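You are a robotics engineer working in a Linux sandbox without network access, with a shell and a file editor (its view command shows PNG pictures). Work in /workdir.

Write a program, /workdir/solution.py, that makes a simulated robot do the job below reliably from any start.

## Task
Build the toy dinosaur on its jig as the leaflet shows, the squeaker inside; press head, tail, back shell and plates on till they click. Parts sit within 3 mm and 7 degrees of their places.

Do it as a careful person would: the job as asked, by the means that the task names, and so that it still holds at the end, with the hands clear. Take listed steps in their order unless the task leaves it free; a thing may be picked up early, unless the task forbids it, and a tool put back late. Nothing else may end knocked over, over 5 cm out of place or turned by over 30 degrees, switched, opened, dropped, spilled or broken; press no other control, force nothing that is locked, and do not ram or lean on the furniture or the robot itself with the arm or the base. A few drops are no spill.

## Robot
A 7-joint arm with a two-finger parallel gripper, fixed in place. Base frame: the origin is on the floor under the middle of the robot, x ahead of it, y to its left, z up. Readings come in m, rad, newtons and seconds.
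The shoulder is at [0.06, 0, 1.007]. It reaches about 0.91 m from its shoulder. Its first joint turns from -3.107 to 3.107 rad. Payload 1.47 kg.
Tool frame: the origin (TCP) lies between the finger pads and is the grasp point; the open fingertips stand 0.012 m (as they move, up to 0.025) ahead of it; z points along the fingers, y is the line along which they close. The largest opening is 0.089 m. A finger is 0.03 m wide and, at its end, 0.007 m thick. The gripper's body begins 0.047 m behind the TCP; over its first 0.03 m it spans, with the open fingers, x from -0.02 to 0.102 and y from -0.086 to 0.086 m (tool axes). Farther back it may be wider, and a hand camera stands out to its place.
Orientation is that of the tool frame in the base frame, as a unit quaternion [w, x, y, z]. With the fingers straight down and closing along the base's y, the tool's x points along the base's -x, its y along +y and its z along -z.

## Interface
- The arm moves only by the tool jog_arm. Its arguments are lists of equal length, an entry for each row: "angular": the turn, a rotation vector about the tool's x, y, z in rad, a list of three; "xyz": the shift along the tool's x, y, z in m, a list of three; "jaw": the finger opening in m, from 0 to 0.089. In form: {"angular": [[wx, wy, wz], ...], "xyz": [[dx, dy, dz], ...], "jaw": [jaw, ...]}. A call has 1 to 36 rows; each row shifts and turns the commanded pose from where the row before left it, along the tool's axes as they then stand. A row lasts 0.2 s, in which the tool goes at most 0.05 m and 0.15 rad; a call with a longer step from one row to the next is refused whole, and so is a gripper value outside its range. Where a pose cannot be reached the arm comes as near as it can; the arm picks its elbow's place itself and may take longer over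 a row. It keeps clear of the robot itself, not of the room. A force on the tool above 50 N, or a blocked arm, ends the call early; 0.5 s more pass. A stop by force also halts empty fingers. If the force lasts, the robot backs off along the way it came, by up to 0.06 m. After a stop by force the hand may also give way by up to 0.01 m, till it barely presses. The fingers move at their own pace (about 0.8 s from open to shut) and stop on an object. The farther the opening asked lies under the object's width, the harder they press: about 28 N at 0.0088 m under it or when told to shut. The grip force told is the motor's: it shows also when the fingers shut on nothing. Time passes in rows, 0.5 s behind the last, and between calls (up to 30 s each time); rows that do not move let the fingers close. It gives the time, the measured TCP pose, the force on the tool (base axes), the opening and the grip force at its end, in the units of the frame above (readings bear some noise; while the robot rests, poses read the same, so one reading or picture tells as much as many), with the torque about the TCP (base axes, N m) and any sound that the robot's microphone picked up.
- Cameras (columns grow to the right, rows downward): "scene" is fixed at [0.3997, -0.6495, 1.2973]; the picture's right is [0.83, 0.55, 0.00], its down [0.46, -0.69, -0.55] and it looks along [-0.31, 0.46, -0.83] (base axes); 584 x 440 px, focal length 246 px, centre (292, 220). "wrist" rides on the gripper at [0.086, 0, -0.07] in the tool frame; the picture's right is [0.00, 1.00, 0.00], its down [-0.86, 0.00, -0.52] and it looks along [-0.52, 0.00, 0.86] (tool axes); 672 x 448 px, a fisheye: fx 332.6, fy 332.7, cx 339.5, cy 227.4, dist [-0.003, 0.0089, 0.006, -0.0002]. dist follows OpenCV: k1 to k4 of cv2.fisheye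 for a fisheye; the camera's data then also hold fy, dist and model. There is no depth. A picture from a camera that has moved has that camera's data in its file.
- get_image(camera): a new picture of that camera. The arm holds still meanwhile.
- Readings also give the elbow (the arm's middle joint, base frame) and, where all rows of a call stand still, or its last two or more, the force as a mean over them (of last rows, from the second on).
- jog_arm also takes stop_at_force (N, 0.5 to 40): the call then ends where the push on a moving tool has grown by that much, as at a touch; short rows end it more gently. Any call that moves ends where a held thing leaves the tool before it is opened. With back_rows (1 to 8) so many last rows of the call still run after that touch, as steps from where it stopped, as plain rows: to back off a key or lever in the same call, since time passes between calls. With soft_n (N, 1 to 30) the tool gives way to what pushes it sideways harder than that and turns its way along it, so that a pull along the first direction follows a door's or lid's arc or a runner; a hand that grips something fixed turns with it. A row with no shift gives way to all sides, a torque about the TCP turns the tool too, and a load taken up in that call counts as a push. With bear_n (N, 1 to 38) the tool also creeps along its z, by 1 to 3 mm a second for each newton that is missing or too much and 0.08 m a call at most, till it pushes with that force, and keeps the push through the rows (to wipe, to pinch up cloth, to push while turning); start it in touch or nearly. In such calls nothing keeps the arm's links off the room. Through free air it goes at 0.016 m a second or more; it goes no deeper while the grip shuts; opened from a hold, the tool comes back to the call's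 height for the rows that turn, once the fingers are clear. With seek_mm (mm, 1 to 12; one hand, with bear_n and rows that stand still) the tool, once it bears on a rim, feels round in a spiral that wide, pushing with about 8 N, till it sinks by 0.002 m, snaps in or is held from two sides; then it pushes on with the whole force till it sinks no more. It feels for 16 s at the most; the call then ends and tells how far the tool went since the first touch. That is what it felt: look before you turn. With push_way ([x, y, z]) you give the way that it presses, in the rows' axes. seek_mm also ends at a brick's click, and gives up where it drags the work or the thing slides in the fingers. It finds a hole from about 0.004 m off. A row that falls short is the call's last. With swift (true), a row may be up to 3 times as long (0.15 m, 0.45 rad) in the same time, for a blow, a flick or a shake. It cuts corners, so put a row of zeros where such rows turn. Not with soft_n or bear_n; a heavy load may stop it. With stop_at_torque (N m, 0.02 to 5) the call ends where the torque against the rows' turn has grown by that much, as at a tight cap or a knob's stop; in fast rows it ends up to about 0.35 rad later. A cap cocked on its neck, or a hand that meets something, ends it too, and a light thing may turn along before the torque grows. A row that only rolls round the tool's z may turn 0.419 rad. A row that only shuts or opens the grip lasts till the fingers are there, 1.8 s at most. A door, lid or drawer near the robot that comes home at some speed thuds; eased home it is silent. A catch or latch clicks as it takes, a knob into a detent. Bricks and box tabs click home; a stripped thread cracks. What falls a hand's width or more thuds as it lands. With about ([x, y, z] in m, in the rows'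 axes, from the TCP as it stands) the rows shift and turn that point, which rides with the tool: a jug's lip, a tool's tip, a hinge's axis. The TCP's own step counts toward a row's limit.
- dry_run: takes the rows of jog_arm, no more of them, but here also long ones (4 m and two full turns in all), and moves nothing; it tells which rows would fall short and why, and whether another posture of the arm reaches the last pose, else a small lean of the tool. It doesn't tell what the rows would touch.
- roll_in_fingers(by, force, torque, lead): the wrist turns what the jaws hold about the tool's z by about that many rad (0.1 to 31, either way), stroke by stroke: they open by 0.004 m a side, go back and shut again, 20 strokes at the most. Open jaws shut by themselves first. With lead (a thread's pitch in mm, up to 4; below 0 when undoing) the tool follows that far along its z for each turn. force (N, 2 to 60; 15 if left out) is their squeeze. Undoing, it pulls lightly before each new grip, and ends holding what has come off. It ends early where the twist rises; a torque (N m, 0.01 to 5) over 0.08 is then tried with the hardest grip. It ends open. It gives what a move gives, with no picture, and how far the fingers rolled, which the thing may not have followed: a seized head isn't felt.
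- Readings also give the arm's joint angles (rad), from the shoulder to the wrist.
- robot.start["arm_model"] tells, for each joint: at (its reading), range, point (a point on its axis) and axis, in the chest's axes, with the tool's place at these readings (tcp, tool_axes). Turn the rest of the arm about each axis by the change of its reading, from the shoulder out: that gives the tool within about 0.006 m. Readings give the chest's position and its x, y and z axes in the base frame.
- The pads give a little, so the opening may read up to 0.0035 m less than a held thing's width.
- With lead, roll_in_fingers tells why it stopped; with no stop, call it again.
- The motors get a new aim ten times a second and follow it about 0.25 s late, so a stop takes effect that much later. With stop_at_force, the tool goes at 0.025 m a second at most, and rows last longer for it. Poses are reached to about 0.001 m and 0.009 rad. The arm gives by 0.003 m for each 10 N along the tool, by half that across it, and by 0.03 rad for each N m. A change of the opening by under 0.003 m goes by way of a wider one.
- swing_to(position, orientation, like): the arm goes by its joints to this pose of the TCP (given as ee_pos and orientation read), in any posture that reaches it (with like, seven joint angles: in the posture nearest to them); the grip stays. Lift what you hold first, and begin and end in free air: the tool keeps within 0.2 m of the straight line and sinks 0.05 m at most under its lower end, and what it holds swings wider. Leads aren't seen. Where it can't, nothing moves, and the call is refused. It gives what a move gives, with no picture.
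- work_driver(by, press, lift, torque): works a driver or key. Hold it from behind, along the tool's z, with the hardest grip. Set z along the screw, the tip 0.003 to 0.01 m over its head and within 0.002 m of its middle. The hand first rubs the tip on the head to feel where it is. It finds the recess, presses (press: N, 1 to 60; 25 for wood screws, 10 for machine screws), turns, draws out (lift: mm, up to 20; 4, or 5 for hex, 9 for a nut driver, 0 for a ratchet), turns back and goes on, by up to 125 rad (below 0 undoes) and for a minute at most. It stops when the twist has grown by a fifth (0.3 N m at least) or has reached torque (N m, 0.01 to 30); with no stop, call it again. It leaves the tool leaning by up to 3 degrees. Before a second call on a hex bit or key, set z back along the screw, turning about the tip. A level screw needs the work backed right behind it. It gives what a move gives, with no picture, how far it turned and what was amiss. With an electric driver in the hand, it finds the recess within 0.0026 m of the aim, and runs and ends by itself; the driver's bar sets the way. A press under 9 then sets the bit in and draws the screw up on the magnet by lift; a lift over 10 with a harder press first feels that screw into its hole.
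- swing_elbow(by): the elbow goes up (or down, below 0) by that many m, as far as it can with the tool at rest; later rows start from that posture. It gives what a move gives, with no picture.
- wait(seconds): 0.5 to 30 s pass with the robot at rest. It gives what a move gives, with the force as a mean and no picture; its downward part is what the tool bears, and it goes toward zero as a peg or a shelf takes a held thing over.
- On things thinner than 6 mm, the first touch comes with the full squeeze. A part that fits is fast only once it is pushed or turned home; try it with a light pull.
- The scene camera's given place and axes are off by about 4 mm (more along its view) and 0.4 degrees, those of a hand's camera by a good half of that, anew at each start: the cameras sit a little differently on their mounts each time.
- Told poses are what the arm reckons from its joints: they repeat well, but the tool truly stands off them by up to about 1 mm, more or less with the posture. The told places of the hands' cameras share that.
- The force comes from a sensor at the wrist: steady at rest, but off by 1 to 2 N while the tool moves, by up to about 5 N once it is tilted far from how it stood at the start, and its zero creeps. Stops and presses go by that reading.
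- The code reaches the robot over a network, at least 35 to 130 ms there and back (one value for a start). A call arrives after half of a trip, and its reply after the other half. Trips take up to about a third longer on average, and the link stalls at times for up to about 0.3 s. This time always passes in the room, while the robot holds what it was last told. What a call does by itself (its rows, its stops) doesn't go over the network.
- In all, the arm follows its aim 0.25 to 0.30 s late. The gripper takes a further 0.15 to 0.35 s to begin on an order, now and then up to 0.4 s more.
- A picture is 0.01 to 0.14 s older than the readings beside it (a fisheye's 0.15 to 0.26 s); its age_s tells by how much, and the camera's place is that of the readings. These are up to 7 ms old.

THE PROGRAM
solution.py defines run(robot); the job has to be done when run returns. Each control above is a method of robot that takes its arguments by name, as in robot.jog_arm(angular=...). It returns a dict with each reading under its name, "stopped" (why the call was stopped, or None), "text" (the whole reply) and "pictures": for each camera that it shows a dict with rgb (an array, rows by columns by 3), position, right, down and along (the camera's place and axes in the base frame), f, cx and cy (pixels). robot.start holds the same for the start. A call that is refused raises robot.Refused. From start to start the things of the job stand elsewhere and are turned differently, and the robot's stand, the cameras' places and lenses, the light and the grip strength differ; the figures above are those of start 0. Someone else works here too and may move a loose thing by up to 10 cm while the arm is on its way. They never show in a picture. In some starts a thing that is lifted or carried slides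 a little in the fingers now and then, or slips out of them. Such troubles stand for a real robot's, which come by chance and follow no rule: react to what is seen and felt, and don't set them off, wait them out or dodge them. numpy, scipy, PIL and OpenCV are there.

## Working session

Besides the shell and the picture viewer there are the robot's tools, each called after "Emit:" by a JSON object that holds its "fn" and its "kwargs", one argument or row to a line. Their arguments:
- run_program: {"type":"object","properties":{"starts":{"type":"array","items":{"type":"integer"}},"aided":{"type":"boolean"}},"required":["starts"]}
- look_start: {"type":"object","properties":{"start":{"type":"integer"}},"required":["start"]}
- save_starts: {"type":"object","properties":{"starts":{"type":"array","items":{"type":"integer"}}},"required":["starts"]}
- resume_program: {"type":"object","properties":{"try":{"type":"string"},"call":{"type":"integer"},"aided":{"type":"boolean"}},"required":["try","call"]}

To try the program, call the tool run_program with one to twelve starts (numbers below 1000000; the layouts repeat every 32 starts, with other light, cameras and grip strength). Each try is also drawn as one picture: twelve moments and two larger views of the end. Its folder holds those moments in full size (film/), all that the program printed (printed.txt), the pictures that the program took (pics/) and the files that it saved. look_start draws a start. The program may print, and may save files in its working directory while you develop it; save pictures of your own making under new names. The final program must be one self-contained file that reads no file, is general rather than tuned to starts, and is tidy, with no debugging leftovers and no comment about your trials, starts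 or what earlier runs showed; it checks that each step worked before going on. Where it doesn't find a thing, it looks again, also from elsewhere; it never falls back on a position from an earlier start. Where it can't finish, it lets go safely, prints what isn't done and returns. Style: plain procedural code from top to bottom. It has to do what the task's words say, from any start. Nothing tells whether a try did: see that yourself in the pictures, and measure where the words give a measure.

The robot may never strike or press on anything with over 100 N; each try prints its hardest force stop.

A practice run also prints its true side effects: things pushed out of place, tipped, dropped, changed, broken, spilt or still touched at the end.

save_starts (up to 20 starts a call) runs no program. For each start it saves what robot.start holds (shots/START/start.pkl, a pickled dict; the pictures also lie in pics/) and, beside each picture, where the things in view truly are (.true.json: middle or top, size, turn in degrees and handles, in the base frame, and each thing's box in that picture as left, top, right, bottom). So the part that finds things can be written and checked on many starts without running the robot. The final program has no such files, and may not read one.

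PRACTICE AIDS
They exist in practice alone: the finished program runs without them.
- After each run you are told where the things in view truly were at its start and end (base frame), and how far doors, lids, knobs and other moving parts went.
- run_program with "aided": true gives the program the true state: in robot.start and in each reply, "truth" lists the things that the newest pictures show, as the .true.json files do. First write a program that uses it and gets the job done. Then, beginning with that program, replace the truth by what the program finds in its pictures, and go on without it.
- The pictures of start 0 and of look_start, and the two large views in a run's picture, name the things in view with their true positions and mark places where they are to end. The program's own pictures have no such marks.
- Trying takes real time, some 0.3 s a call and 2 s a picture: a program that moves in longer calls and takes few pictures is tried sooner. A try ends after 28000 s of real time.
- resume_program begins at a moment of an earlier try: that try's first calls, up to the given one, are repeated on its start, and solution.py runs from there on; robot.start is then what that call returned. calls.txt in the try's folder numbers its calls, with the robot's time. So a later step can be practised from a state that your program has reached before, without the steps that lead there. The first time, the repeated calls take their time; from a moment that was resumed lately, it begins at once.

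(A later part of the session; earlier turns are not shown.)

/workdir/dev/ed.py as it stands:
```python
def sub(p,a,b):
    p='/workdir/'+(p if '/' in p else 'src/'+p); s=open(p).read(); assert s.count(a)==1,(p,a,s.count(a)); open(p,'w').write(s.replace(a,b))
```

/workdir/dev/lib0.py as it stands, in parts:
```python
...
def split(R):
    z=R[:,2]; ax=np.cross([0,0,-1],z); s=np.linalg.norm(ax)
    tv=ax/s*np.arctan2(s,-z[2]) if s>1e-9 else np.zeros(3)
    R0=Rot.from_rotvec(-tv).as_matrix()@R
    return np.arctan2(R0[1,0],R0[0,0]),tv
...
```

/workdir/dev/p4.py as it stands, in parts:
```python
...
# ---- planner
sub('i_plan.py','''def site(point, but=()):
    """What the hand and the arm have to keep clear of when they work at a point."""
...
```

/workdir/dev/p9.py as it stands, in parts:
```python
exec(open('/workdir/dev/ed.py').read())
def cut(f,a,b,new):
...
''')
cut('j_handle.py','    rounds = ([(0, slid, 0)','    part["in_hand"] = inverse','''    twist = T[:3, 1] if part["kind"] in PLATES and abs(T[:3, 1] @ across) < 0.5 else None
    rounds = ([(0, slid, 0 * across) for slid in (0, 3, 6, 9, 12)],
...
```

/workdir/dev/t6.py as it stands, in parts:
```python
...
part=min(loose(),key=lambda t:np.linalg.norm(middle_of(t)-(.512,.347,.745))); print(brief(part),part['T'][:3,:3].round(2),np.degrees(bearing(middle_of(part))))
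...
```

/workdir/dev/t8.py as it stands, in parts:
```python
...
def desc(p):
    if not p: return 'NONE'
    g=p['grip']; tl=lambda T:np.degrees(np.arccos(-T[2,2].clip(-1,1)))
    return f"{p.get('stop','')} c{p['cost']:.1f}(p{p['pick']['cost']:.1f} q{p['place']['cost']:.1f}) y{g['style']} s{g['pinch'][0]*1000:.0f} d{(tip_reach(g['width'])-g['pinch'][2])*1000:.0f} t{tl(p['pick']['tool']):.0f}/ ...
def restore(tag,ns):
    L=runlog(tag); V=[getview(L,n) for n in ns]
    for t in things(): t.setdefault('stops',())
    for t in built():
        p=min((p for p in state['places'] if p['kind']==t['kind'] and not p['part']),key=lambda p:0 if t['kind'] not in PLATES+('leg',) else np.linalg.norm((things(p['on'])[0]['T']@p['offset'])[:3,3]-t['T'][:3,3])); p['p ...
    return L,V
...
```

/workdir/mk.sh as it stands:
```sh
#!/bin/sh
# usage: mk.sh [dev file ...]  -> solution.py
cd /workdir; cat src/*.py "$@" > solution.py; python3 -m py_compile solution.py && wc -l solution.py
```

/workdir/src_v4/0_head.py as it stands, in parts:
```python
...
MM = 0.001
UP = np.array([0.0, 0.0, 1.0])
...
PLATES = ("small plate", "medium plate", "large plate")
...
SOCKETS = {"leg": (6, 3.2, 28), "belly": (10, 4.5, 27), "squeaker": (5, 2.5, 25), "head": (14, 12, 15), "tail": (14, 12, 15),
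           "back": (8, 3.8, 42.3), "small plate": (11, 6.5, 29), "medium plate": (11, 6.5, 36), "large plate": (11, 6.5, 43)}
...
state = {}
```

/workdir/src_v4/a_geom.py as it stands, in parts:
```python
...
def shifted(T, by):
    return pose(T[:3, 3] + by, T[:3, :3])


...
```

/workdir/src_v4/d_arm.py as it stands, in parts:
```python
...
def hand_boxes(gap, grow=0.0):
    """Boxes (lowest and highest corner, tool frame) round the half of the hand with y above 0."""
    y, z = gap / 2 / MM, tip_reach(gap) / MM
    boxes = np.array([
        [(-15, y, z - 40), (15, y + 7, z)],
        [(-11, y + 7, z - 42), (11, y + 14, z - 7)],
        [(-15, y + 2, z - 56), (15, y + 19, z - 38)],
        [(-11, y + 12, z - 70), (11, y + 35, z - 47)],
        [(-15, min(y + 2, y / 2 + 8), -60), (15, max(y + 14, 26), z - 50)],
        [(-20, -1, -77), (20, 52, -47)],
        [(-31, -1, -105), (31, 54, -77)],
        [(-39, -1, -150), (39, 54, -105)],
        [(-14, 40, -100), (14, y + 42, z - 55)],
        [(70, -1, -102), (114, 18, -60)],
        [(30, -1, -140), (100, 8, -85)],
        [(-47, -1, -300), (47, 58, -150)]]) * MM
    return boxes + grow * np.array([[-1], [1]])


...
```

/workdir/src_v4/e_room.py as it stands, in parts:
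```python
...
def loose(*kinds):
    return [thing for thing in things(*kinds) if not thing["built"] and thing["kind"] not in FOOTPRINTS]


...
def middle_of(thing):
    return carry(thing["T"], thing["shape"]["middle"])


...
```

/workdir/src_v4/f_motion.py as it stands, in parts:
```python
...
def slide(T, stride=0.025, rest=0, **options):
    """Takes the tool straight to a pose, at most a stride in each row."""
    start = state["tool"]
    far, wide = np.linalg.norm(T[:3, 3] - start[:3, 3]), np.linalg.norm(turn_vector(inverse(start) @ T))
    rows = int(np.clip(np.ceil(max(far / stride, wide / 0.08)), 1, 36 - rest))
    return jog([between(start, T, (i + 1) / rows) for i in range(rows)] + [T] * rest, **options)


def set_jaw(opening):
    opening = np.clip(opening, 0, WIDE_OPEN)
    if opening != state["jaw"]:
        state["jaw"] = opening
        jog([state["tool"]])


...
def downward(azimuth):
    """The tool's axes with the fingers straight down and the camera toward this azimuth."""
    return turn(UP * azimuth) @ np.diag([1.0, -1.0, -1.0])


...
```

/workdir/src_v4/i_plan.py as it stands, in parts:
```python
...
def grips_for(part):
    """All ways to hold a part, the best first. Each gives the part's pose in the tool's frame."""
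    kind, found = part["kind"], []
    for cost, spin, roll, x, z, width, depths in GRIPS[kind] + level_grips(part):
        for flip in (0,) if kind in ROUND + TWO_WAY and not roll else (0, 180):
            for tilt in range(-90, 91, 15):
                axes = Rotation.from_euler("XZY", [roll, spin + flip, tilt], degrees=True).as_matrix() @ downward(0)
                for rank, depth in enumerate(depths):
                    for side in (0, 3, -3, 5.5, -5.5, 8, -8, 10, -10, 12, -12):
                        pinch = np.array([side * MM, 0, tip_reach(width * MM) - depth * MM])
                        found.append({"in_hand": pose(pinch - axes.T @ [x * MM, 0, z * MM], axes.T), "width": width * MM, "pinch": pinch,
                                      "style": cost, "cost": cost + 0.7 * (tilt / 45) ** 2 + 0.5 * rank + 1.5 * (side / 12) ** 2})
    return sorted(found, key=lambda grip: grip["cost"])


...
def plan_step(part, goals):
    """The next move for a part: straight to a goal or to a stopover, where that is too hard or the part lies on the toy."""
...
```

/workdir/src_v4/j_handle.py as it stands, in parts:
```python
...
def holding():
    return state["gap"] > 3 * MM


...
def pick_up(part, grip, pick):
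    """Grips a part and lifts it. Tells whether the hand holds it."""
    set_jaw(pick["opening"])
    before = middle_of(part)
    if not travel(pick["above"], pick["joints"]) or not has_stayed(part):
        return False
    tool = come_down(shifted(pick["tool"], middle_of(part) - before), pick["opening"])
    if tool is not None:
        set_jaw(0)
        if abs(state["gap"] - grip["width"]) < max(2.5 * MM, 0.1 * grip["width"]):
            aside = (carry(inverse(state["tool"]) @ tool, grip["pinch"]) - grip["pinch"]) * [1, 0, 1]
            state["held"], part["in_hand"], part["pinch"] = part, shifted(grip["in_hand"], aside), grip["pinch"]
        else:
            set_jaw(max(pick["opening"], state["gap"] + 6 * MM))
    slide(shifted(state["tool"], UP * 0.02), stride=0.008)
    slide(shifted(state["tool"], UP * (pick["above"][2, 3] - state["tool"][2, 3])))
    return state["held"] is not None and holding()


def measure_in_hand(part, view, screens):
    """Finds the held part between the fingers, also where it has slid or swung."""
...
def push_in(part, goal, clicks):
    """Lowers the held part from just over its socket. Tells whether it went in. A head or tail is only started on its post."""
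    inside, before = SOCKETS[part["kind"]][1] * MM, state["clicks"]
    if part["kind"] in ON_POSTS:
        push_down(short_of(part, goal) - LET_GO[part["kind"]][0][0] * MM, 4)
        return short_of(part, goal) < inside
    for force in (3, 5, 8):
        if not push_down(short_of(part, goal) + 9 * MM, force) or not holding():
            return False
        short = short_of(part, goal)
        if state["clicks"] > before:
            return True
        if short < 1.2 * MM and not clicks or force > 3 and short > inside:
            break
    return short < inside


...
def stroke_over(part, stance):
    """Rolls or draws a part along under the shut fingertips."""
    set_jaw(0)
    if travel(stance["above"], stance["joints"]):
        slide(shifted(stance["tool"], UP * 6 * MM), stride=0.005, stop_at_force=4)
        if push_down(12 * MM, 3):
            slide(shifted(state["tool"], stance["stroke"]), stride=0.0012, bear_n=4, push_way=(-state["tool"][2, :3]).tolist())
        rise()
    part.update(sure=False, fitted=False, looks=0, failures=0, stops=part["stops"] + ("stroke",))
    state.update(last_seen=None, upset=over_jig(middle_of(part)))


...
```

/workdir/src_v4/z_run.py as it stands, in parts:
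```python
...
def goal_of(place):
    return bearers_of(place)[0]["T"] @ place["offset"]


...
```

```bash
cd /workdir && cat dev/ed.py && python3 - <<'E'
exec(open('/workdir/dev/ed.py').read())
sub('d_arm.py',"[(-31, -1, -105), (31, 54, -77)],\n        [(-39, -1, -150), (39, 54, -105)],","[(-52, -1, -105), (31, 54, -77)],\n        [(-59, -1, -150), (39, 54, -105)],")
sub('d_arm.py',"[(-47, -1, -300), (47, 58, -150)]","[(-71, -1, -300), (47, 58, -150)]")
sub('j_handle.py',"""    inside, before = SOCKETS[part["kind"]][1] * MM, state["clicks"]
""","""    (entry, inside), before = np.multiply(SOCKETS[part["kind"]][:2], MM), state["clicks"]
""")
sub('j_handle.py',"""        if state["clicks"] > before:
            return True
""","""        if state["clicks"] > before and short < entry - 1.5 * MM:
            return True
""")
sub('j_handle.py',"""    if tool is not None:
        set_jaw(0)
""","""    if tool is not None:
        if part["kind"] in PLATES and grip["style"]:
            set_jaw(grip["width"] - 2 * MM)
        set_jaw(0)
""")
sub('j_handle.py',"""    slide(shifted(state["tool"], UP * (pick["above"][2, 3] - state["tool"][2, 3])))
    return state["held"] is not None and holding()
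""","""    slide(shifted(state["tool"], UP * (pick["above"][2, 3] - state["tool"][2, 3])))
    if state["held"] is None:
        part["history"] += (grip["name"],)
    return state["held"] is not None and holding()
""")
sub('i_plan.py','''    """All ways to hold a part, the best first. Each gives the part's pose in the tool's frame."""''','''    """All ways to hold a part, the best first and those that missed it later. Each gives the part's pose in the tool's frame."""''')
sub('i_plan.py',"""                axes = Rotation.from_euler("XZY", [roll, spin + flip, tilt], degrees=True).as_matrix() @ downward(0)
""","""                axes = Rotation.from_euler("XZY", [roll, spin + flip, tilt], degrees=True).as_matrix() @ downward(0)
                name = (cost, flip, tilt)
                extra = 0.7 * (tilt / 45) ** 2 + 1.5 * part["history"].count(name)
""")
sub('i_plan.py',""""style": cost, "cost": cost + 0.7 * (tilt / 45) ** 2 + 0.5 * rank + 1.5 * (side / 12) ** 2})""",""""name": name, "style": cost, "cost": cost + extra + 0.5 * rank + 1.5 * (side / 12) ** 2})""")
E
sed -i 's/"stops"/"history"/g; s/stops=part/history=part/g' src/*.py dev/t8.py; grep -n "history\|stops" src/*.py dev/*.py | cut -c1-170; cat dev/t14.py
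```

```text
def sub(p,a,b):
    p='/workdir/'+(p if '/' in p else 'src/'+p); s=open(p).read(); assert s.count(a)==1,(p,a,s.count(a)); open(p,'w').write(s.replace(a,b))
src/e_room.py:7:            "likeness": {kind: quality}, "fitted": False, "looks": 0, "failures": 0, "history": ()}
src/f_motion.py:129:        for stops in ([a, goal], [b, goal], [a, b, goal]):
src/f_motion.py:130:            if all(way_is_free(sky, cloud, *leg) for leg in zip([start] + stops, stops)):
src/f_motion.py:131:                return stops
src/f_motion.py:154:        stops = route(sky, cloud, state["joints"], joints) or route(cv2.erode(sky, np.ones((3, 3))), cloud, state["joints"], joints)
src/f_motion.py:155:        if stops or abs(state["joints"][2]) < 0.3:
src/f_motion.py:158:    for stop in stops or []:
src/f_motion.py:163:    return stops is not None
src/h_parts.py:238:                part.update({key: thing[key] for key in ("looks", "history", "failures")})
src/i_plan.py:35:                extra = 0.7 * (tilt / 45) ** 2 + 1.5 * part["history"].count(name)
src/i_plan.py:255:            left += 8 * part["history"].count(name) + rank + 30 * (name == "as it is" and np.linalg.norm(spot - middle_of(part)) < 0.07)
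src/i_plan.py:264:    may_stroke = part["history"][-3:] != ("stroke",) * 3
src/j_handle.py:55:        part["history"] += (grip["name"],)
src/j_handle.py:212:    part.update(sure=False, fitted=False, looks=0, failures=0, history=part["history"] + ("stroke",))
src/z_run.py:235:        part.update(history=part["history"] + (plan["stop"],), failures=-1, looks=0)
dev/drop.py:12:        stops=route(skyline(but=[part]),carried_cloud(),state['joints'],place['joints'])
dev/drop.py:13:        if stops:
dev/drop.py:14:            way=np.vstack([np.linspace(a,b,int(np.linalg.norm(arm_at(a)[0][:3,3]-arm_at(b)[0][:3,3])/0.02+np.abs(a-b).sum()/0.1)+2) for a,b in zip([state['
dev/p4.py:21:sub('e_room.py','''"looks": 0, "failures": 0, "laid": False}''','''"looks": 0, "failures": 0, "stops": ()}''')
dev/p4.py:225:''','''("looks", "stops", "failures")})
dev/p4.py:293:        left += 8 * part["stops"].count(name)
dev/p5.py:315:        part.update(stops=part["stops"] + (plan["stop"],), failures=-1, looks=0)
dev/p5.py:394:    s=open('/workdir/dev/'+f).read().replace("""{'' if 'bearers' not in p else 'RAIL ' if p['bearers'] else 'STAGE%.0f '%np.degrees(lean(p['place']['goal'])
dev/p8.py:71:                part.update({key: thing[key] for key in ("looks", "stops", "failures")})
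dev/p8.py:168:        part.update(stops=part["stops"] + (plan["stop"],), failures=-1, looks=0)
dev/q2.py:24:            part['T']=p['place']['goal']; part['stops']+=(p['stop'],)
dev/t8.py:8:    for t in things(): t.setdefault('stops',())
exec(open('/workdir/dev/t8.py').read().split("if __name__")[0])
import re
_sur=surroundings
def make(keep):
    def surroundings(point, but=()):
        clouds = [np.zeros((0, 4))]
        for thing in things(but=but):
            if thing["quality"] > 0.45 and np.linalg.norm(middle_of(thing) - point) < thing["shape"]["radius"] + 0.35:
                points = skin_of(thing)
                clouds.append(np.column_stack([points, np.full(len(points), 0.008 if thing["kind"] == "leaflet" else keep if thing['built'] and thing['kind'] in PLATES else 0.0)]))
        cloud = np.vstack(clouds)
        low = (cloud[:, 2] < point[2] - 0.06) | ((cloud[:, 2] < point[2]) & (np.linalg.norm(cloud[:, :3] - point, axis=1) > 0.2))
        return cloud[~low]
    return surroundings
for tag in sys.argv[1:]:
    lines=open(f'/workdir/runs/{tag}/trace.txt').read().splitlines()
    for i,l in enumerate(lines):
        m=re.match(r'\d+s c\d+ v(\d+) plan_step (\w+ plate) (c.*)',l)
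        if not m: continue
        n=int(m.group(1)); L,V=restore(tag,[n])
        if not filled(*PLATES): continue
        part=min(loose(m.group(2)),key=lambda t:np.linalg.norm(middle_of(t)-state['tool'][:3,3]))
        goal=goal_of([p for p in state['places'] if not p['part']][0]); out=[]
        for keep in (0,0.0015):
            surroundings=make(keep); p=plan_step(part,[goal])
            if p and 'stop' not in p:
                d=min(box_distances(carry(inverse(p['place']['tool']),skin_of(t)),hand_boxes(p['grip']['width']))[:2].min() for t in built() if t['kind'] in PLATES)
            else: d=0
            out.append(f"{desc(p)} cl{d*1000:.1f}")
        print(tag[-3:],m.group(2)[:3],' | '.join(out),flush=True)
```

```bash
cd /workdir && sed -i "s/t.setdefault('stops',())/t.setdefault('history',t.get('stops',()))/" dev/t8.py && cat > dev/t15.py <<'E'
exec(open('/workdir/dev/t8.py').read().split("if __name__")[0])
import re
# re-plan every logged plan_step and show those that changed
for tag in sys.argv[1:]:
    lines=open(f'/workdir/runs/{tag}/trace.txt').read().splitlines(); seen=set()
    for i,l in enumerate(lines):
        m=re.match(r'\d+s c\d+ v(\d+) plan_step (\w+(?: plate)?) (.*)',l)
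        if not m: continue
        tl=re.search(r't(\d+)/(\d+)',l)
        if tl and max(map(int,tl.groups()))<45 or m.group(3) in seen: continue
        seen.add(m.group(3))
        n=int(m.group(1)); L,V=restore(tag,[n])
        c=loose(m.group(2))
        if not c: continue
        part=min(c,key=lambda t:np.linalg.norm((middle_of(t)-state['tool'][:3,3])[:2]))
        empty=[p for p in state['places'] if not p['part']]
        goals=[goal_of(p) for p in empty if p is empty[0] or p['kind']==empty[0]['kind']=='leg']
        print(tag[-3:],m.group(2)[:6],m.group(3),'|',desc(plan_step(part,goals)),flush=True)
E
nproc; ls runs | grep -E "^0(29|30|32)_" | OMP_NUM_THREADS=1 xargs -P 4 -n 1 python3 dev/t15.py 2>&1 | cut -c1-150 | head -70
```

```text
2
186 small  STAGE-slot c14.3(p4.4 q1.1) y2.5 s-12 d2 t60/30 m7 | slot c14.2(p4.3 q1.1) y2.5 s-12 d2 t60/30 m7
188 small  c8.2(p2.0 q1.6) y2.5 s-12 d4 t45/45 m7 |  c8.2(p1.9 q1.6) y2.5 s-12 d4 t45/45 m7
191 medium c8.3(p4.9 q1.1) y0 s-10 d7 t60/60 m7 |  c8.7(p4.9 q1.0) y0 s-12 d7 t60/60 m7
188 medium STAGE-slot c12.3(p3.1 q0.4) y2.5 s-12 d2 t60/30 m7 | slot c12.2(p3.0 q0.4) y2.5 s-12 d2 t60/30 m7
193 medium NONE | NONE
193 medium STAGE-slot c12.6(p3.4 q0.3) y2.5 s-12 d2 t60/30 m7 | slot c14.1(p3.3 q2.0) y2.5 s-12 d2 t60/30 m7
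199 medium c7.8(p5.1 q0.9) y0 s-8 d5 t45/45 m7 |  c7.7(p5.0 q0.8) y0 s-8 d5 t45/45 m7
196 large  STAGE-edge c23.4(p5.9 q3.9) y6 s-12 d3 t16/75 m7 | lying c25.9(p7.2 q0.4) y6 s-6 d3 t1/0 m7
202 medium STAGE-slot c9.1(p0.5 q0.7) y2.5 s-8 d4 t45/45 m7 | slot c9.0(p0.5 q0.7) y2.5 s-8 d4 t45/45 m7
161 squeak STAGE-lying c14.8(p0.4 q2.2) y4 s-6 d4 t29/60 m7 | lying c14.8(p0.4 q2.2) y4 s-6 d4 t29/60 m7
196 large  NONE | NONE
214 small  c3.5(p1.7 q0.2) y0 s-12 d5 t61/15 m7 |  c3.6(p0.9 q0.3) y0 s-12 d4 t46/30 m7
226 small  c10.7(p5.2 q0.9) y2.5 s-12 d2 t75/15 m7 |  c15.4(p6.8 q3.8) y2.5 s-12 d2 t60/30 m7
200 leg c5.6(p0.8 q2.4) y0 s-8 d3 t49/45 m7 |  c5.5(p0.8 q2.4) y0 s-8 d3 t49/45 m7
236 medium NONE | NONE
226 small  c13.6(p8.1 q0.9) y2.5 s-12 d2 t75/15 m7 |  c15.2(p6.6 q3.8) y2.5 s-12 d2 t60/30 m7
236 medium STAGE-slot c15.3(p6.1 q0.4) y2.5 s-12 d2 t60/30 m7 | slot c15.2(p6.0 q0.4) y2.5 s-12 d2 t60/30 m7
161 squeak c7.6(p3.2 q2.1) y0 s-3 d3 t30/60 m7 |  c8.2(p1.8 q4.6) y0 s-3 d3 t45/45 m7
200 leg c6.8(p4.1 q0.3) y0 s-10 d3 t63/30 m3 |  c6.7(p4.0 q0.3) y0 s-10 d3 t63/30 m3
226 small  c13.7(p8.2 q0.9) y2.5 s-12 d2 t75/15 m7 |  c15.2(p6.6 q3.8) y2.5 s-12 d2 t60/30 m7
161 medium STAGE-slot c12.2(p3.1 q0.3) y2.5 s-12 d2 t60/30 m7 | slot c13.1(p3.0 q1.3) y2.5 s-12 d2 t60/30 m7
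236 small  c5.2(p1.3 q1.2) y0 s-10 d2 t32/45 m7 |  c5.1(p1.1 q1.2) y0 s-10 d2 t32/45 m7
161 small  c6.6(p3.1 q1.8) y0 s0 d2 t45/45 m7 |  c7.0(p5.2 q0.4) y0 s8 d4 t30/30 m7
243 medium STAGE-slot c16.6(p6.7 q1.1) y2.5 s-12 d2 t60/30 m7 | slot c16.2(p6.3 q1.1) y2.5 s-12 d2 t60/30 m7
246 small  STAGE-slot c22.1(p12.0 q1.3) y2.5 s-12 d2 t60/30 m7 | lying c28.8(p9.2 q0.5) y6 s-10 d3 t0/0 m7
238 medium NONE | NONE
246 small  c10.9(p1.2 q2.5) y2.5 s12 d2 t0/90 m7 |  c10.8(p1.1 q2.5) y2.5 s12 d2 t0/90 m7
254 small  c10.5(p0.8 q2.5) y2.5 s12 d2 t0/90 m7 |  c10.5(p0.8 q2.5) y2.5 s12 d2 t0/90 m7
246 medium STAGE-slot c13.2(p4.5 q0.2) y2.5 s-12 d2 t75/15 m7 | slot c16.8(p6.9 q1.2) y2.5 s-12 d2 t60/30 m7
254 small  c14.5(p4.5 q3.1) y2.5 s10 d2 t0/90 m7 |  c14.5(p4.5 q3.1) y2.5 s10 d2 t0/90 m7
238 medium c12.9(p10.8 q0.7) y0 s-6 d3 t60/15 m7 | edge c20.3(p2.2 q2.3) y6 s-10 d3 t15/14 m7
246 medium STAGE-slot c13.2(p4.4 q0.2) y2.5 s-12 d2 t75/15 m7 | slot c15.4(p5.5 q1.2) y2.5 s-12 d2 t60/30 m7
254 small  c12.6(p2.8 q2.5) y2.5 s12 d2 t0/90 m7 |  c12.6(p2.8 q2.5) y2.5 s12 d2 t0/90 m7
238 medium STAGE-slot c14.5(p4.5 q1.2) y2.5 s-12 d2 t60/30 m5 | slot c14.3(p4.4 q1.2) y2.5 s-12 d2 t60/30 m5
246 medium STAGE-slot c14.0(p4.0 q1.1) y2.5 s-12 d2 t60/30 m7 | slot c13.8(p3.8 q1.1) y2.5 s-12 d2 t60/30 m7
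238 medium STAGE-slot c13.2(p3.3 q1.2) y2.5 s-12 d2 t60/30 m7 | slot c13.1(p3.2 q1.2) y2.5 s-12 d2 t60/30 m7
254 small  c12.6(p2.7 q2.5) y2.5 s12 d2 t0/90 m7 |  c12.4(p2.6 q2.5) y2.5 s12 d2 t0/90 m7
254 medium c12.9(p3.0 q5.7) y0 s-6 d3 t48/90 m5 | edge c13.9(p2.9 q0.9) y0 s-6 d3 t48/14 m5
238 medium STAGE-slot c20.8(p10.8 q1.2) y2.5 s-12 d2 t60/30 m7 | slot c20.4(p10.4 q1.2) y2.5 s-12 d2 t60/30 m7
254 medium STAGE-slot c7.7(p1.3 q0.3) y0 s10 d3 t61/15 m7 | slot c7.7(p1.3 q0.3) y0 s10 d3 t61/15 m7
```

```bash
cd /workdir && ./mk.sh dev/trace.py
```

```text
2312 solution.py
```

Emit:
{"fn": "run_program", "kwargs": {
  "starts": [321,323,327,328,333,335,337,338,345,348],
  "aided": true
}}

```text
start 321: the program ran to its end; ended at 943 s after 661 calls; force stops 0; side effects: none; picture: runs/034_start321/film.png
truly, at the start (base frame, m): figure jig middle [0.534, 0.187, 0.75], turned -45.0 degrees; cream belly shell middle [0.263, 0.519, 0.763], turned -177.0 degrees; dinosaur leg middle [0.63, 0.322, 0.754], turned 19.0 degrees; dinosaur leg middle [0.758, 0.219, 0.754], turned 110.0 degrees; dinosaur leg middle [0.472, 0.118, 0.754], turned 139.0 degrees; dinosaur leg middle [0.785, 0.064, 0.757], turned -125.0 degrees; black squeaker middle [0.48, 0.023, 0.752], turned 19.0 degrees; dinosaur head middle [0.359, 0.44, 0.759], turned -18.0 degrees; dinosaur tail middle [0.452, 0.33, 0.759], turned -88.0 degrees; teal back shell middle [0.284, 0.234, 0.761], turned 105.0 degrees; small red back plate middle [0.658, 0.127, 0.754], turned -113.0 degrees; medium red back plate middle [0.626, 0.379, 0.758], turned -176.0 degrees; large red back plate middle [0.757, 0.036, 0.769], turned -44.0 degrees; medium red back plate middle [0.761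, -0.134, 0.745], turned 45.0 degrees; small red back plate middle [0.885, -0.057, 0.754], turned 46.0 degrees; white parts board middle [0.717, -0.006, 0.749], turned -44.0 degrees
truly, at the end (base frame, m): figure jig middle [0.534, 0.187, 0.75], turned -45.0 degrees; cream belly shell middle [0.534, 0.187, 0.791], turned -44.0 degrees; dinosaur leg middle [0.52, 0.222, 0.768], turned 15.0 degrees; dinosaur head middle [0.482, 0.238, 0.809], turned -44.0 degrees; dinosaur tail middle [0.586, 0.134, 0.809], turned -46.0 degrees; teal back shell middle [0.534, 0.187, 0.824], turned 136.0 degrees; small red back plate middle [0.502, 0.218, 0.847], turned -45.0 degrees; medium red back plate middle [0.55, 0.171, 0.853], turned 136.0 degrees; large red back plate middle [0.534, 0.187, 0.856], turned -44.0 degrees; medium red back plate middle [0.517, 0.203, 0.853], turned 136.0 degrees; small red back plate middle [0.565, 0.157, 0.847], turned 136.0 degrees; tray of dinosaur shells middle [0.355, 0.388, 0.747], turned -46.0 degrees
The dinosaur is built.

start 323: the program ran to its end; ended at 822 s after 596 calls; force stops 0; side effects: none; picture: runs/034_start323/film.png
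truly, at the start (base frame, m): figure jig middle [0.363, 0.291, 0.75], turned 133.0 degrees; cream belly shell middle [0.055, 0.568, 0.763], turned -108.0 degrees; dinosaur leg middle [0.528, 0.099, 0.76], turned -33.0 degrees; dinosaur leg middle [0.56, 0.353, 0.754], turned -42.0 degrees; dinosaur leg middle [0.387, 0.39, 0.754], turned 125.0 degrees; dinosaur leg middle [0.469, 0.341, 0.754], turned -69.0 degrees; black squeaker middle [0.746, 0.005, 0.752], turned -165.0 degrees; dinosaur head middle [0.455, 0.509, 0.755], turned 98.0 degrees; dinosaur tail middle [0.365, 0.565, 0.755], turned -94.0 degrees; teal back shell middle [0.272, 0.663, 0.761], turned 115.0 degrees; small red back plate middle [0.496, 0.309, 0.754], turned -148.0 degrees; medium red back plate middle [0.639, 0.374, 0.758], turned -109.0 degrees; large red back plate middle [0.617, 0.186, 0.769], turned -45.0 degrees; medium red back plate middle [0.776, 0.095, 0.758], turned 177.0 degrees; small red back plate middle [0.582, -0.043, 0.747], turned -110.0 degrees; white parts board middle [0.576, 0.145, 0.749], turned -45.0 degrees
truly, at the end (base frame, m): figure jig middle [0.363, 0.291, 0.75], turned 133.0 degrees; cream belly shell middle [0.363, 0.291, 0.791], turned 133.0 degrees; dinosaur leg middle [0.326, 0.303, 0.768], turned -6.0 degrees; dinosaur head middle [0.412, 0.238, 0.809], turned 133.0 degrees; dinosaur tail middle [0.311, 0.345, 0.809], turned 134.0 degrees; teal back shell middle [0.363, 0.291, 0.824], turned 133.0 degrees; small red back plate middle [0.333, 0.323, 0.847], turned 133.0 degrees; medium red back plate middle [0.379, 0.274, 0.853], turned -47.0 degrees; large red back plate middle [0.363, 0.291, 0.856], turned 133.0 degrees; medium red back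 plate middle [0.347, 0.308, 0.853], turned 133.0 degrees; small red back plate middle [0.393, 0.259, 0.847], turned -47.0 degrees; white parts board middle [0.576, 0.144, 0.749], turned -45.0 degrees
The dinosaur is built.

start 327: the program ran to its end; ended at 845 s after 623 calls; force stops 0; side effects: none; picture: runs/034_start327/film.png
truly, at the start (base frame, m): figure jig middle [0.46, -0.195, 0.75], turned -90.0 degrees; cream belly shell middle [0.347, -0.027, 0.762], turned -173.0 degrees; dinosaur leg middle [0.577, -0.316, 0.754], turned -105.0 degrees; dinosaur leg middle [0.606, -0.548, 0.754], turned 104.0 degrees; dinosaur leg middle [0.346, -0.288, 0.754], turned 96.0 degrees; dinosaur leg middle [0.45, -0.588, 0.754], turned 59.0 degrees; black squeaker middle [0.343, -0.134, 0.752], turned -158.0 degrees; dinosaur head middle [0.311, 0.075, 0.755], turned -82.0 degrees; dinosaur tail middle [0.653, 0.287, 0.755], turned 122.0 degrees; teal back shell middle [0.497, 0.021, 0.766], turned -177.0 degrees; small red back plate middle [0.562, -0.398, 0.754], turned -90.0 degrees; medium red back plate middle [0.528, -0.324, 0.758], turned 151.0 degrees; large red back plate middle [0.518, -0.455, 0.769], turned -90.0 degrees; medium red back plate middle [0.673, -0.587, 0.758], turned -174.0 degrees; small red back plate middle [0.374, -0.633, 0.754], turned 137.0 degrees; white parts board middle [0.46, -0.455, 0.749], turned -90.0 degrees
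truly, at the end (base frame, m): figure jig middle [0.46, -0.195, 0.75], turned -90.0 degrees; cream belly shell middle [0.46, -0.195, 0.791], turned -90.0 degrees; dinosaur head middle [0.459, -0.122, 0.809], turned -89.0 degrees; dinosaur tail middle [0.46, -0.27, 0.809], turned -90.0 degrees; teal back shell middle [0.46, -0.195, 0.824], turned 90.0 degrees; small red back plate middle [0.46, -0.239, 0.847], turned -90.0 degrees; medium red back plate middle [0.46, -0.172, 0.853], turned 90.0 degrees; large red back plate middle [0.46, -0.195, 0.856], turned -90.0 degrees; medium red back plate middle [0.46, -0.218, 0.853], turned -89.0 degrees; small red back plate middle [0.46, -0.151, 0.847], turned 91.0 degrees; dinosaur leaflet middle [0.736, -0.177, 0.873], turned -97.0 degrees; white parts board middle [0.46, -0.455, 0.749], turned -90.0 degrees
The dinosaur is built.

start 328: the program ran to its end; ended at 895 s after 594 calls; force stops 0; side effects: none; picture: runs/034_start328/film.png
truly, at the start (base frame, m): figure jig middle [0.527, 0.307, 0.75], turned -87.0 degrees; cream belly shell middle [0.375, 0.219, 0.759], turned 142.0 degrees; dinosaur leg middle [0.635, -0.015, 0.751], turned -46.0 degrees; dinosaur leg middle [0.879, 0.005, 0.754], turned -51.0 degrees; dinosaur leg middle [0.551, 0.067, 0.751], turned 135.0 degrees; dinosaur leg middle [0.506, 0.101, 0.754], turned 4.0 degrees; black squeaker middle [0.649, -0.061, 0.752], turned -49.0 degrees; dinosaur head middle [0.274, 0.319, 0.755], turned 176.0 degrees; dinosaur tail middle [0.49, 0.551, 0.755], turned 150.0 degrees; teal back shell middle [0.211, 0.575, 0.765], turned 84.0 degrees; small red back plate middle [0.724, 0.267, 0.754], turned 33.0 degrees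; medium red back plate middle [0.67, 0.367, 0.758], turned -77.0 degrees; large red back plate middle [0.723, 0.15, 0.769], turned -45.0 degrees; medium red back plate middle [0.799, 0.05, 0.758], turned -32.0 degrees; small red back plate middle [0.852, 0.168, 0.754], turned -67.0 degrees
truly, at the end (base frame, m): figure jig middle [0.527, 0.307, 0.75], turned -87.0 degrees; cream belly shell middle [0.527, 0.307, 0.791], turned -86.0 degrees; dinosaur leg middle [0.51, 0.273, 0.768], turned -164.0 degrees; dinosaur head middle [0.523, 0.38, 0.809], turned -86.0 degrees; dinosaur tail middle [0.532, 0.233, 0.809], turned -87.0 degrees; teal back shell middle [0.527, 0.308, 0.824], turned 94.0 degrees; small red back plate middle [0.525, 0.352, 0.847], turned -87.0 degrees; medium red back plate middle [0.529, 0.285, 0.853], turned -87.0 degrees; large red back plate middle [0.527, 0.308, 0.856], turned -85.0 degrees; medium red back plate middle [0.526, 0.331, 0.853], turned -86.0 degrees; small red back plate middle [0.53, 0.264, 0.847], turned -87.0 degrees
The dinosaur is built.

start 333: the program ran to its end; ended at 906 s after 621 calls; force stops 0; side effects: none; picture: runs/034_start333/film.png
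truly, at the start (base frame, m): figure jig middle [0.485, 0.182, 0.75], turned 41.0 degrees; cream belly shell middle [0.393, 0.291, 0.762], turned 80.0 degrees; dinosaur leg middle [0.577, 0.079, 0.757], turned -26.0 degrees; dinosaur leg middle [0.767, 0.01, 0.76], turned 109.0 degrees; dinosaur leg middle [0.635, 0.312, 0.754], turned 33.0 degrees; dinosaur leg middle [0.645, 0.23, 0.754], turned 45.0 degrees; black squeaker middle [0.828, 0.118, 0.752], turned -176.0 degrees; dinosaur head middle [0.37, 0.431, 0.759], turned 72.0 degrees; dinosaur tail middle [0.215, 0.371, 0.755], turned -128.0 degrees; teal back shell middle [0.559, 0.451, 0.761], turned 139.0 degrees; small red back plate middle [0.777, 0.27, 0.754], turned 108.0 degrees; medium red back plate middle [0.573, 0.297, 0.758], turned -76.0 degrees; medium red back plate middle [0.566, 0.038, 0.758], turned 2.0 degrees; small red back plate middle [0.826, -0.027, 0.754], turned 40.0 degrees; white parts board middle [0.718, 0.074, 0.749], turned -45.0 degrees
truly, at the end (base frame, m): figure jig middle [0.485, 0.182, 0.75], turned 41.0 degrees; cream belly shell middle [0.486, 0.182, 0.791], turned 42.0 degrees; dinosaur leg middle [0.498, 0.219, 0.768], turned 38.0 degrees; dinosaur leg middle [0.45, 0.171, 0.768], turned 50.0 degrees; dinosaur head middle [0.431, 0.134, 0.809], turned 41.0 degrees; dinosaur tail middle [0.542, 0.232, 0.809], turned 42.0 degrees; teal back shell middle [0.485, 0.182, 0.824], turned -138.0 degrees; small red back plate middle [0.452, 0.153, 0.847], turned 42.0 degrees; medium red back plate middle [0.503, 0.197, 0.853], turned 42.0 degrees; large red back plate middle [0.485, 0.182, 0.856], turned 42.0 degrees; medium red back plate middle [0.468, 0.167,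 0.853], turned 41.0 degrees; small red back plate middle [0.518, 0.211, 0.847], turned -135.0 degrees
The dinosaur is built.

start 335: the program ran to its end; ended at 866 s after 590 calls; force stops 0; side effects: none; picture: runs/034_start335/film.png
truly, at the start (base frame, m): figure jig middle [0.415, 0.23, 0.75], turned 96.0 degrees; cream belly shell middle [0.113, 0.514, 0.762], turned -113.0 degrees; dinosaur leg middle [0.674, 0.349, 0.754], turned -151.0 degrees; dinosaur leg middle [0.609, 0.231, 0.754], turned 119.0 degrees; dinosaur leg middle [0.539, 0.31, 0.754], turned -162.0 degrees; dinosaur leg middle [0.776, 0.193, 0.754], turned -58.0 degrees; black squeaker middle [0.718, 0.011, 0.758], turned -132.0 degrees; dinosaur head middle [0.58, 0.413, 0.755], turned 144.0 degrees; dinosaur tail middle [0.493, 0.499, 0.755], turned 165.0 degrees; teal back shell middle [0.257, 0.582, 0.765], turned -51.0 degrees; small red back plate middle [0.704, 0.226, 0.747], turned -170.0 degrees; medium red back plate middle [0.727, 0.299, 0.758], turned 49.0 degrees; large red back plate middle [0.723, 0.15, 0.769], turned -45.0 degrees; medium red back plate middle [0.557, 0.033, 0.758], turned 170.0 degrees; tray of dinosaur shells middle [0.269, 0.507, 0.747], turned -48.0 degrees
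truly, at the end (base frame, m): figure jig middle [0.415, 0.23, 0.75], turned 96.0 degrees; dinosaur head middle [0.422, 0.158, 0.809], turned 95.0 degrees; dinosaur tail middle [0.407, 0.305, 0.809], turned 96.0 degrees; teal back shell middle [0.415, 0.23, 0.824], turned -84.0 degrees; small red back plate middle [0.411, 0.274, 0.847], turned 96.0 degrees; medium red back plate middle [0.413, 0.253, 0.853], turned -86.0 degrees; large red back plate middle [0.415, 0.23, 0.856], turned -82.0 degrees; medium red back plate middle [0.418, 0.207, 0.853], turned -84.0 degrees; small red back plate middle [0.42, 0.186, 0.847], turned -83.0 degrees
The dinosaur is built.

start 337: the program ran to its end; ended at 998 s after 762 calls; force stops 0; side effects: none; picture: runs/034_start337/film.png
truly, at the start (base frame, m): figure jig middle [0.494, -0.148, 0.75], turned -93.0 degrees; cream belly shell middle [0.353, 0.222, 0.763], turned -5.0 degrees; dinosaur leg middle [0.319, -0.437, 0.754], turned 164.0 degrees; dinosaur leg middle [0.617, -0.423, 0.754], turned 164.0 degrees; dinosaur leg middle [0.345, -0.244, 0.754], turned 115.0 degrees; dinosaur leg middle [0.4, -0.257, 0.754], turned -155.0 degrees; black squeaker middle [0.578, -0.472, 0.752], turned -53.0 degrees; dinosaur head middle [0.392, 0.053, 0.759], turned 76.0 degrees; dinosaur tail middle [0.381, -0.107, 0.755], turned 80.0 degrees; teal back shell middle [0.505, 0.19, 0.765], turned -93.0 degrees; small red back plate middle [0.358, -0.354, 0.747], turned 141.0 degrees; medium red back plate middle [0.646, -0.336, 0.758], turned 85.0 degrees; large red back plate middle [0.518, -0.405, 0.769], turned -90.0 degrees; medium red back plate middle [0.632, -0.473, 0.758], turned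 -138.0 degrees; small red back plate middle [0.511, -0.591, 0.754], turned -47.0 degrees; tray of dinosaur shells middle [0.452, 0.15, 0.747], turned -90.0 degrees
truly, at the end (base frame, m): figure jig middle [0.494, -0.148, 0.75], turned -93.0 degrees; cream belly shell middle [0.494, -0.148, 0.791], turned -94.0 degrees; dinosaur leg middle [0.481, -0.113, 0.768], turned -157.0 degrees; dinosaur leg middle [0.473, -0.18, 0.768], turned -176.0 degrees; dinosaur head middle [0.499, -0.075, 0.809], turned -93.0 degrees; dinosaur tail middle [0.489, -0.223, 0.809], turned -94.0 degrees; teal back shell middle [0.494, -0.147, 0.824], turned 86.0 degrees; small red back plate middle [0.491, -0.191, 0.847], turned 87.0 degrees; medium red back plate middle [0.496, -0.125, 0.853], turned 86.0 degrees; large red back plate middle [0.494, -0.147, 0.856], turned -93.0 degrees; medium red back plate middle [0.492, -0.17, 0.853], turned -93.0 degrees; small red back plate middle [0.497, -0.104, 0.847], turned -94.0 degrees; white parts board middle [0.46, -0.406, 0.749], turned -90.0 degrees; dinosaur leaflet middle [0.809, -0.128, 0.873], turned -99.0 degrees
The dinosaur is built.

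start 338: the program ran to its end; ended at 1099 s after 809 calls; force stops 0; side effects: none; picture: runs/034_start338/film.png
truly, at the start (base frame, m): figure jig middle [0.448, 0.079, 0.75], turned 3.0 degrees; cream belly shell middle [0.297, 0.378, 0.762], turned -118.0 degrees; dinosaur leg middle [0.289, 0.022, 0.754], turned -151.0 degrees; dinosaur leg middle [0.581, -0.38, 0.754], turned 41.0 degrees; dinosaur leg middle [0.299, 0.104, 0.754], turned 97.0 degrees; dinosaur leg middle [0.268, -0.176, 0.754], turned 167.0 degrees; black squeaker middle [0.351, -0.042, 0.752], turned 139.0 degrees; dinosaur head middle [0.47, 0.411, 0.759], turned 55.0 degrees; dinosaur tail middle [0.252, 0.246, 0.755], turned 59.0 degrees; teal back shell middle [0.658, 0.45, 0.761], turned 124.0 degrees; small red back plate middle [0.48, -0.09, 0.745], turned 33.0 degrees; medium red back plate middle [0.637, -0.239, 0.758], turned -98.0 degrees; large red back plate middle [0.468, -0.205, 0.769], turned -90.0 degrees; medium red back plate middle [0.513, -0.292, 0.745], turned 119.0 degrees; small red back plate middle [0.538, -0.411, 0.754], turned 103.0 degrees; tray of dinosaur shells middle [0.41, 0.345, 0.747], turned -90.0 degrees
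truly, at the end (base frame, m): figure jig middle [0.448, 0.079, 0.75], turned 3.0 degrees; cream belly shell middle [0.448, 0.079, 0.791], turned 3.0 degrees; dinosaur leg middle [0.48, 0.1, 0.768], turned 88.0 degrees; dinosaur leg middle [0.413, 0.093, 0.768], turned -133.0 degrees; dinosaur head middle [0.375, 0.075, 0.809], turned 3.0 degrees; dinosaur tail middle [0.522, 0.083, 0.809], turned 3.0 degrees; teal back shell middle [0.447, 0.079, 0.824], turned 3.0 degrees; small red back plate middle [0.403, 0.076, 0.847], turned 3.0 degrees; medium red back plate middle [0.424, 0.078, 0.853], turned 3.0 degrees; large red back plate middle [0.447, 0.079, 0.856], turned 3.0 degrees; medium red back plate middle [0.47, 0.081, 0.853], turned 4.0 degrees; small red back plate middle [0.491, 0.082, 0.847], turned 3.0 degrees; dinosaur leaflet middle [0.741, 0.09, 0.873], turned -92.0 degrees; tray of dinosaur shells middle [0.41, 0.345, 0.747], turned -90.0 degrees
The dinosaur is built.

start 345: the program ran to its end; ended at 891 s after 619 calls; force stops 0; side effects: none; picture: runs/034_start345/film.png
truly, at the start (base frame, m): figure jig middle [0.499, 0.293, 0.75], turned -45.0 degrees; cream belly shell middle [0.178, 0.402, 0.759], turned -79.0 degrees; dinosaur leg middle [0.771, 0.003, 0.754], turned 77.0 degrees; dinosaur leg middle [0.423, 0.162, 0.754], turned -84.0 degrees; dinosaur leg middle [0.626, -0.006, 0.751], turned -37.0 degrees; dinosaur leg middle [0.561, 0.385, 0.754], turned 87.0 degrees; black squeaker middle [0.659, 0.253, 0.752], turned -47.0 degrees; dinosaur head middle [0.333, 0.25, 0.755], turned -151.0 degrees; dinosaur tail middle [0.445, 0.715, 0.755], turned 121.0 degrees; teal back shell middle [0.274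, 0.542, 0.765], turned -174.0 degrees; small red back plate middle [0.634, 0.099, 0.76], turned 11.0 degrees; medium red back plate middle [0.614, 0.339, 0.758], turned -101.0 degrees; large red back plate middle [0.723, 0.15, 0.769], turned -45.0 degrees; medium red back plate middle [0.886, -0.054, 0.758], turned -142.0 degrees; small red back plate middle [0.851, 0.051, 0.754], turned -11.0 degrees; white parts board middle [0.682, 0.109, 0.749], turned -45.0 degrees
truly, at the end (base frame, m): figure jig middle [0.499, 0.293, 0.75], turned -45.0 degrees; dinosaur leg middle [0.51, 0.256, 0.768], turned 108.0 degrees; dinosaur head middle [0.448, 0.345, 0.809], turned -45.0 degrees; dinosaur tail middle [0.552, 0.24, 0.809], turned -45.0 degrees; teal back shell middle [0.499, 0.294, 0.824], turned 135.0 degrees; small red back plate middle [0.468, 0.325, 0.847], turned -46.0 degrees; medium red back plate middle [0.515, 0.277, 0.853], turned -42.0 degrees; large red back plate middle [0.499, 0.294, 0.856], turned -45.0 degrees; medium red back plate middle [0.483, 0.31, 0.853], turned 135.0 degrees; small red back plate middle [0.53, 0.262, 0.847], turned 135.0 degrees; dinosaur leaflet middle [0.702, 0.441, 0.873], turned -46.0 degrees
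The dinosaur is built.

start 348: the program ran to its end; ended at 960 s after 648 calls; force stops 0; side effects: none; picture: runs/034_start348/film.png
truly, at the start (base frame, m): figure jig middle [0.421, 0.16, 0.75], turned -171.0 degrees; cream belly shell middle [0.14, 0.482, 0.763], turned 47.0 degrees; dinosaur leg middle [0.533, 0.079, 0.754], turned 49.0 degrees; dinosaur leg middle [0.652, 0.271, 0.754], turned 46.0 degrees; dinosaur leg middle [0.763, -0.015, 0.76], turned 48.0 degrees; dinosaur leg middle [0.704, -0.045, 0.76], turned 6.0 degrees; black squeaker middle [0.671, 0.223, 0.752], turned 103.0 degrees; dinosaur head middle [0.245, 0.334, 0.759], turned -63.0 degrees; dinosaur tail middle [0.587, 0.326, 0.755], turned -68.0 degrees; teal back shell middle [0.265, 0.507, 0.765], turned -70.0 degrees; small red back plate middle [0.857, 0.164, 0.754], turned 178.0 degrees; medium red back plate middle [0.725, 0.173, 0.745], turned -100.0 degrees; large red back plate middle [0.723, 0.08, 0.769], turned -45.0 degrees; medium red back plate middle [0.777, 0.026, 0.766], turned -45.0 degrees; small red back plate middle [0.899, 0.119, 0.754], turned 91.0 degrees
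truly, at the end (base frame, m): figure jig middle [0.421, 0.16, 0.75], turned -171.0 degrees; cream belly shell middle [0.42, 0.16, 0.791], turned -171.0 degrees; dinosaur leg middle [0.456, 0.15, 0.768], turned 124.0 degrees; dinosaur leg middle [0.39, 0.136, 0.768], turned 40.0 degrees; dinosaur head middle [0.491, 0.172, 0.809], turned -171.0 degrees; dinosaur tail middle [0.346, 0.148, 0.809], turned -171.0 degrees; teal back shell middle [0.42, 0.16, 0.824], turned -171.0 degrees; small red back plate middle [0.464, 0.167, 0.847], turned 12.0 degrees; medium red back plate middle [0.397, 0.156, 0.853], turned 8.0 degrees; large red back plate middle [0.42, 0.16, 0.856], turned 9.0 degrees; medium red back plate middle [0.443, 0.164, 0.853], turned 9.0 degrees; small red back plate middle [0.377, 0.153, 0.847], turned -170.0 degrees; white parts board middle [0.681, 0.038, 0.749], turned -45.0 degrees
The dinosaur is built.
```

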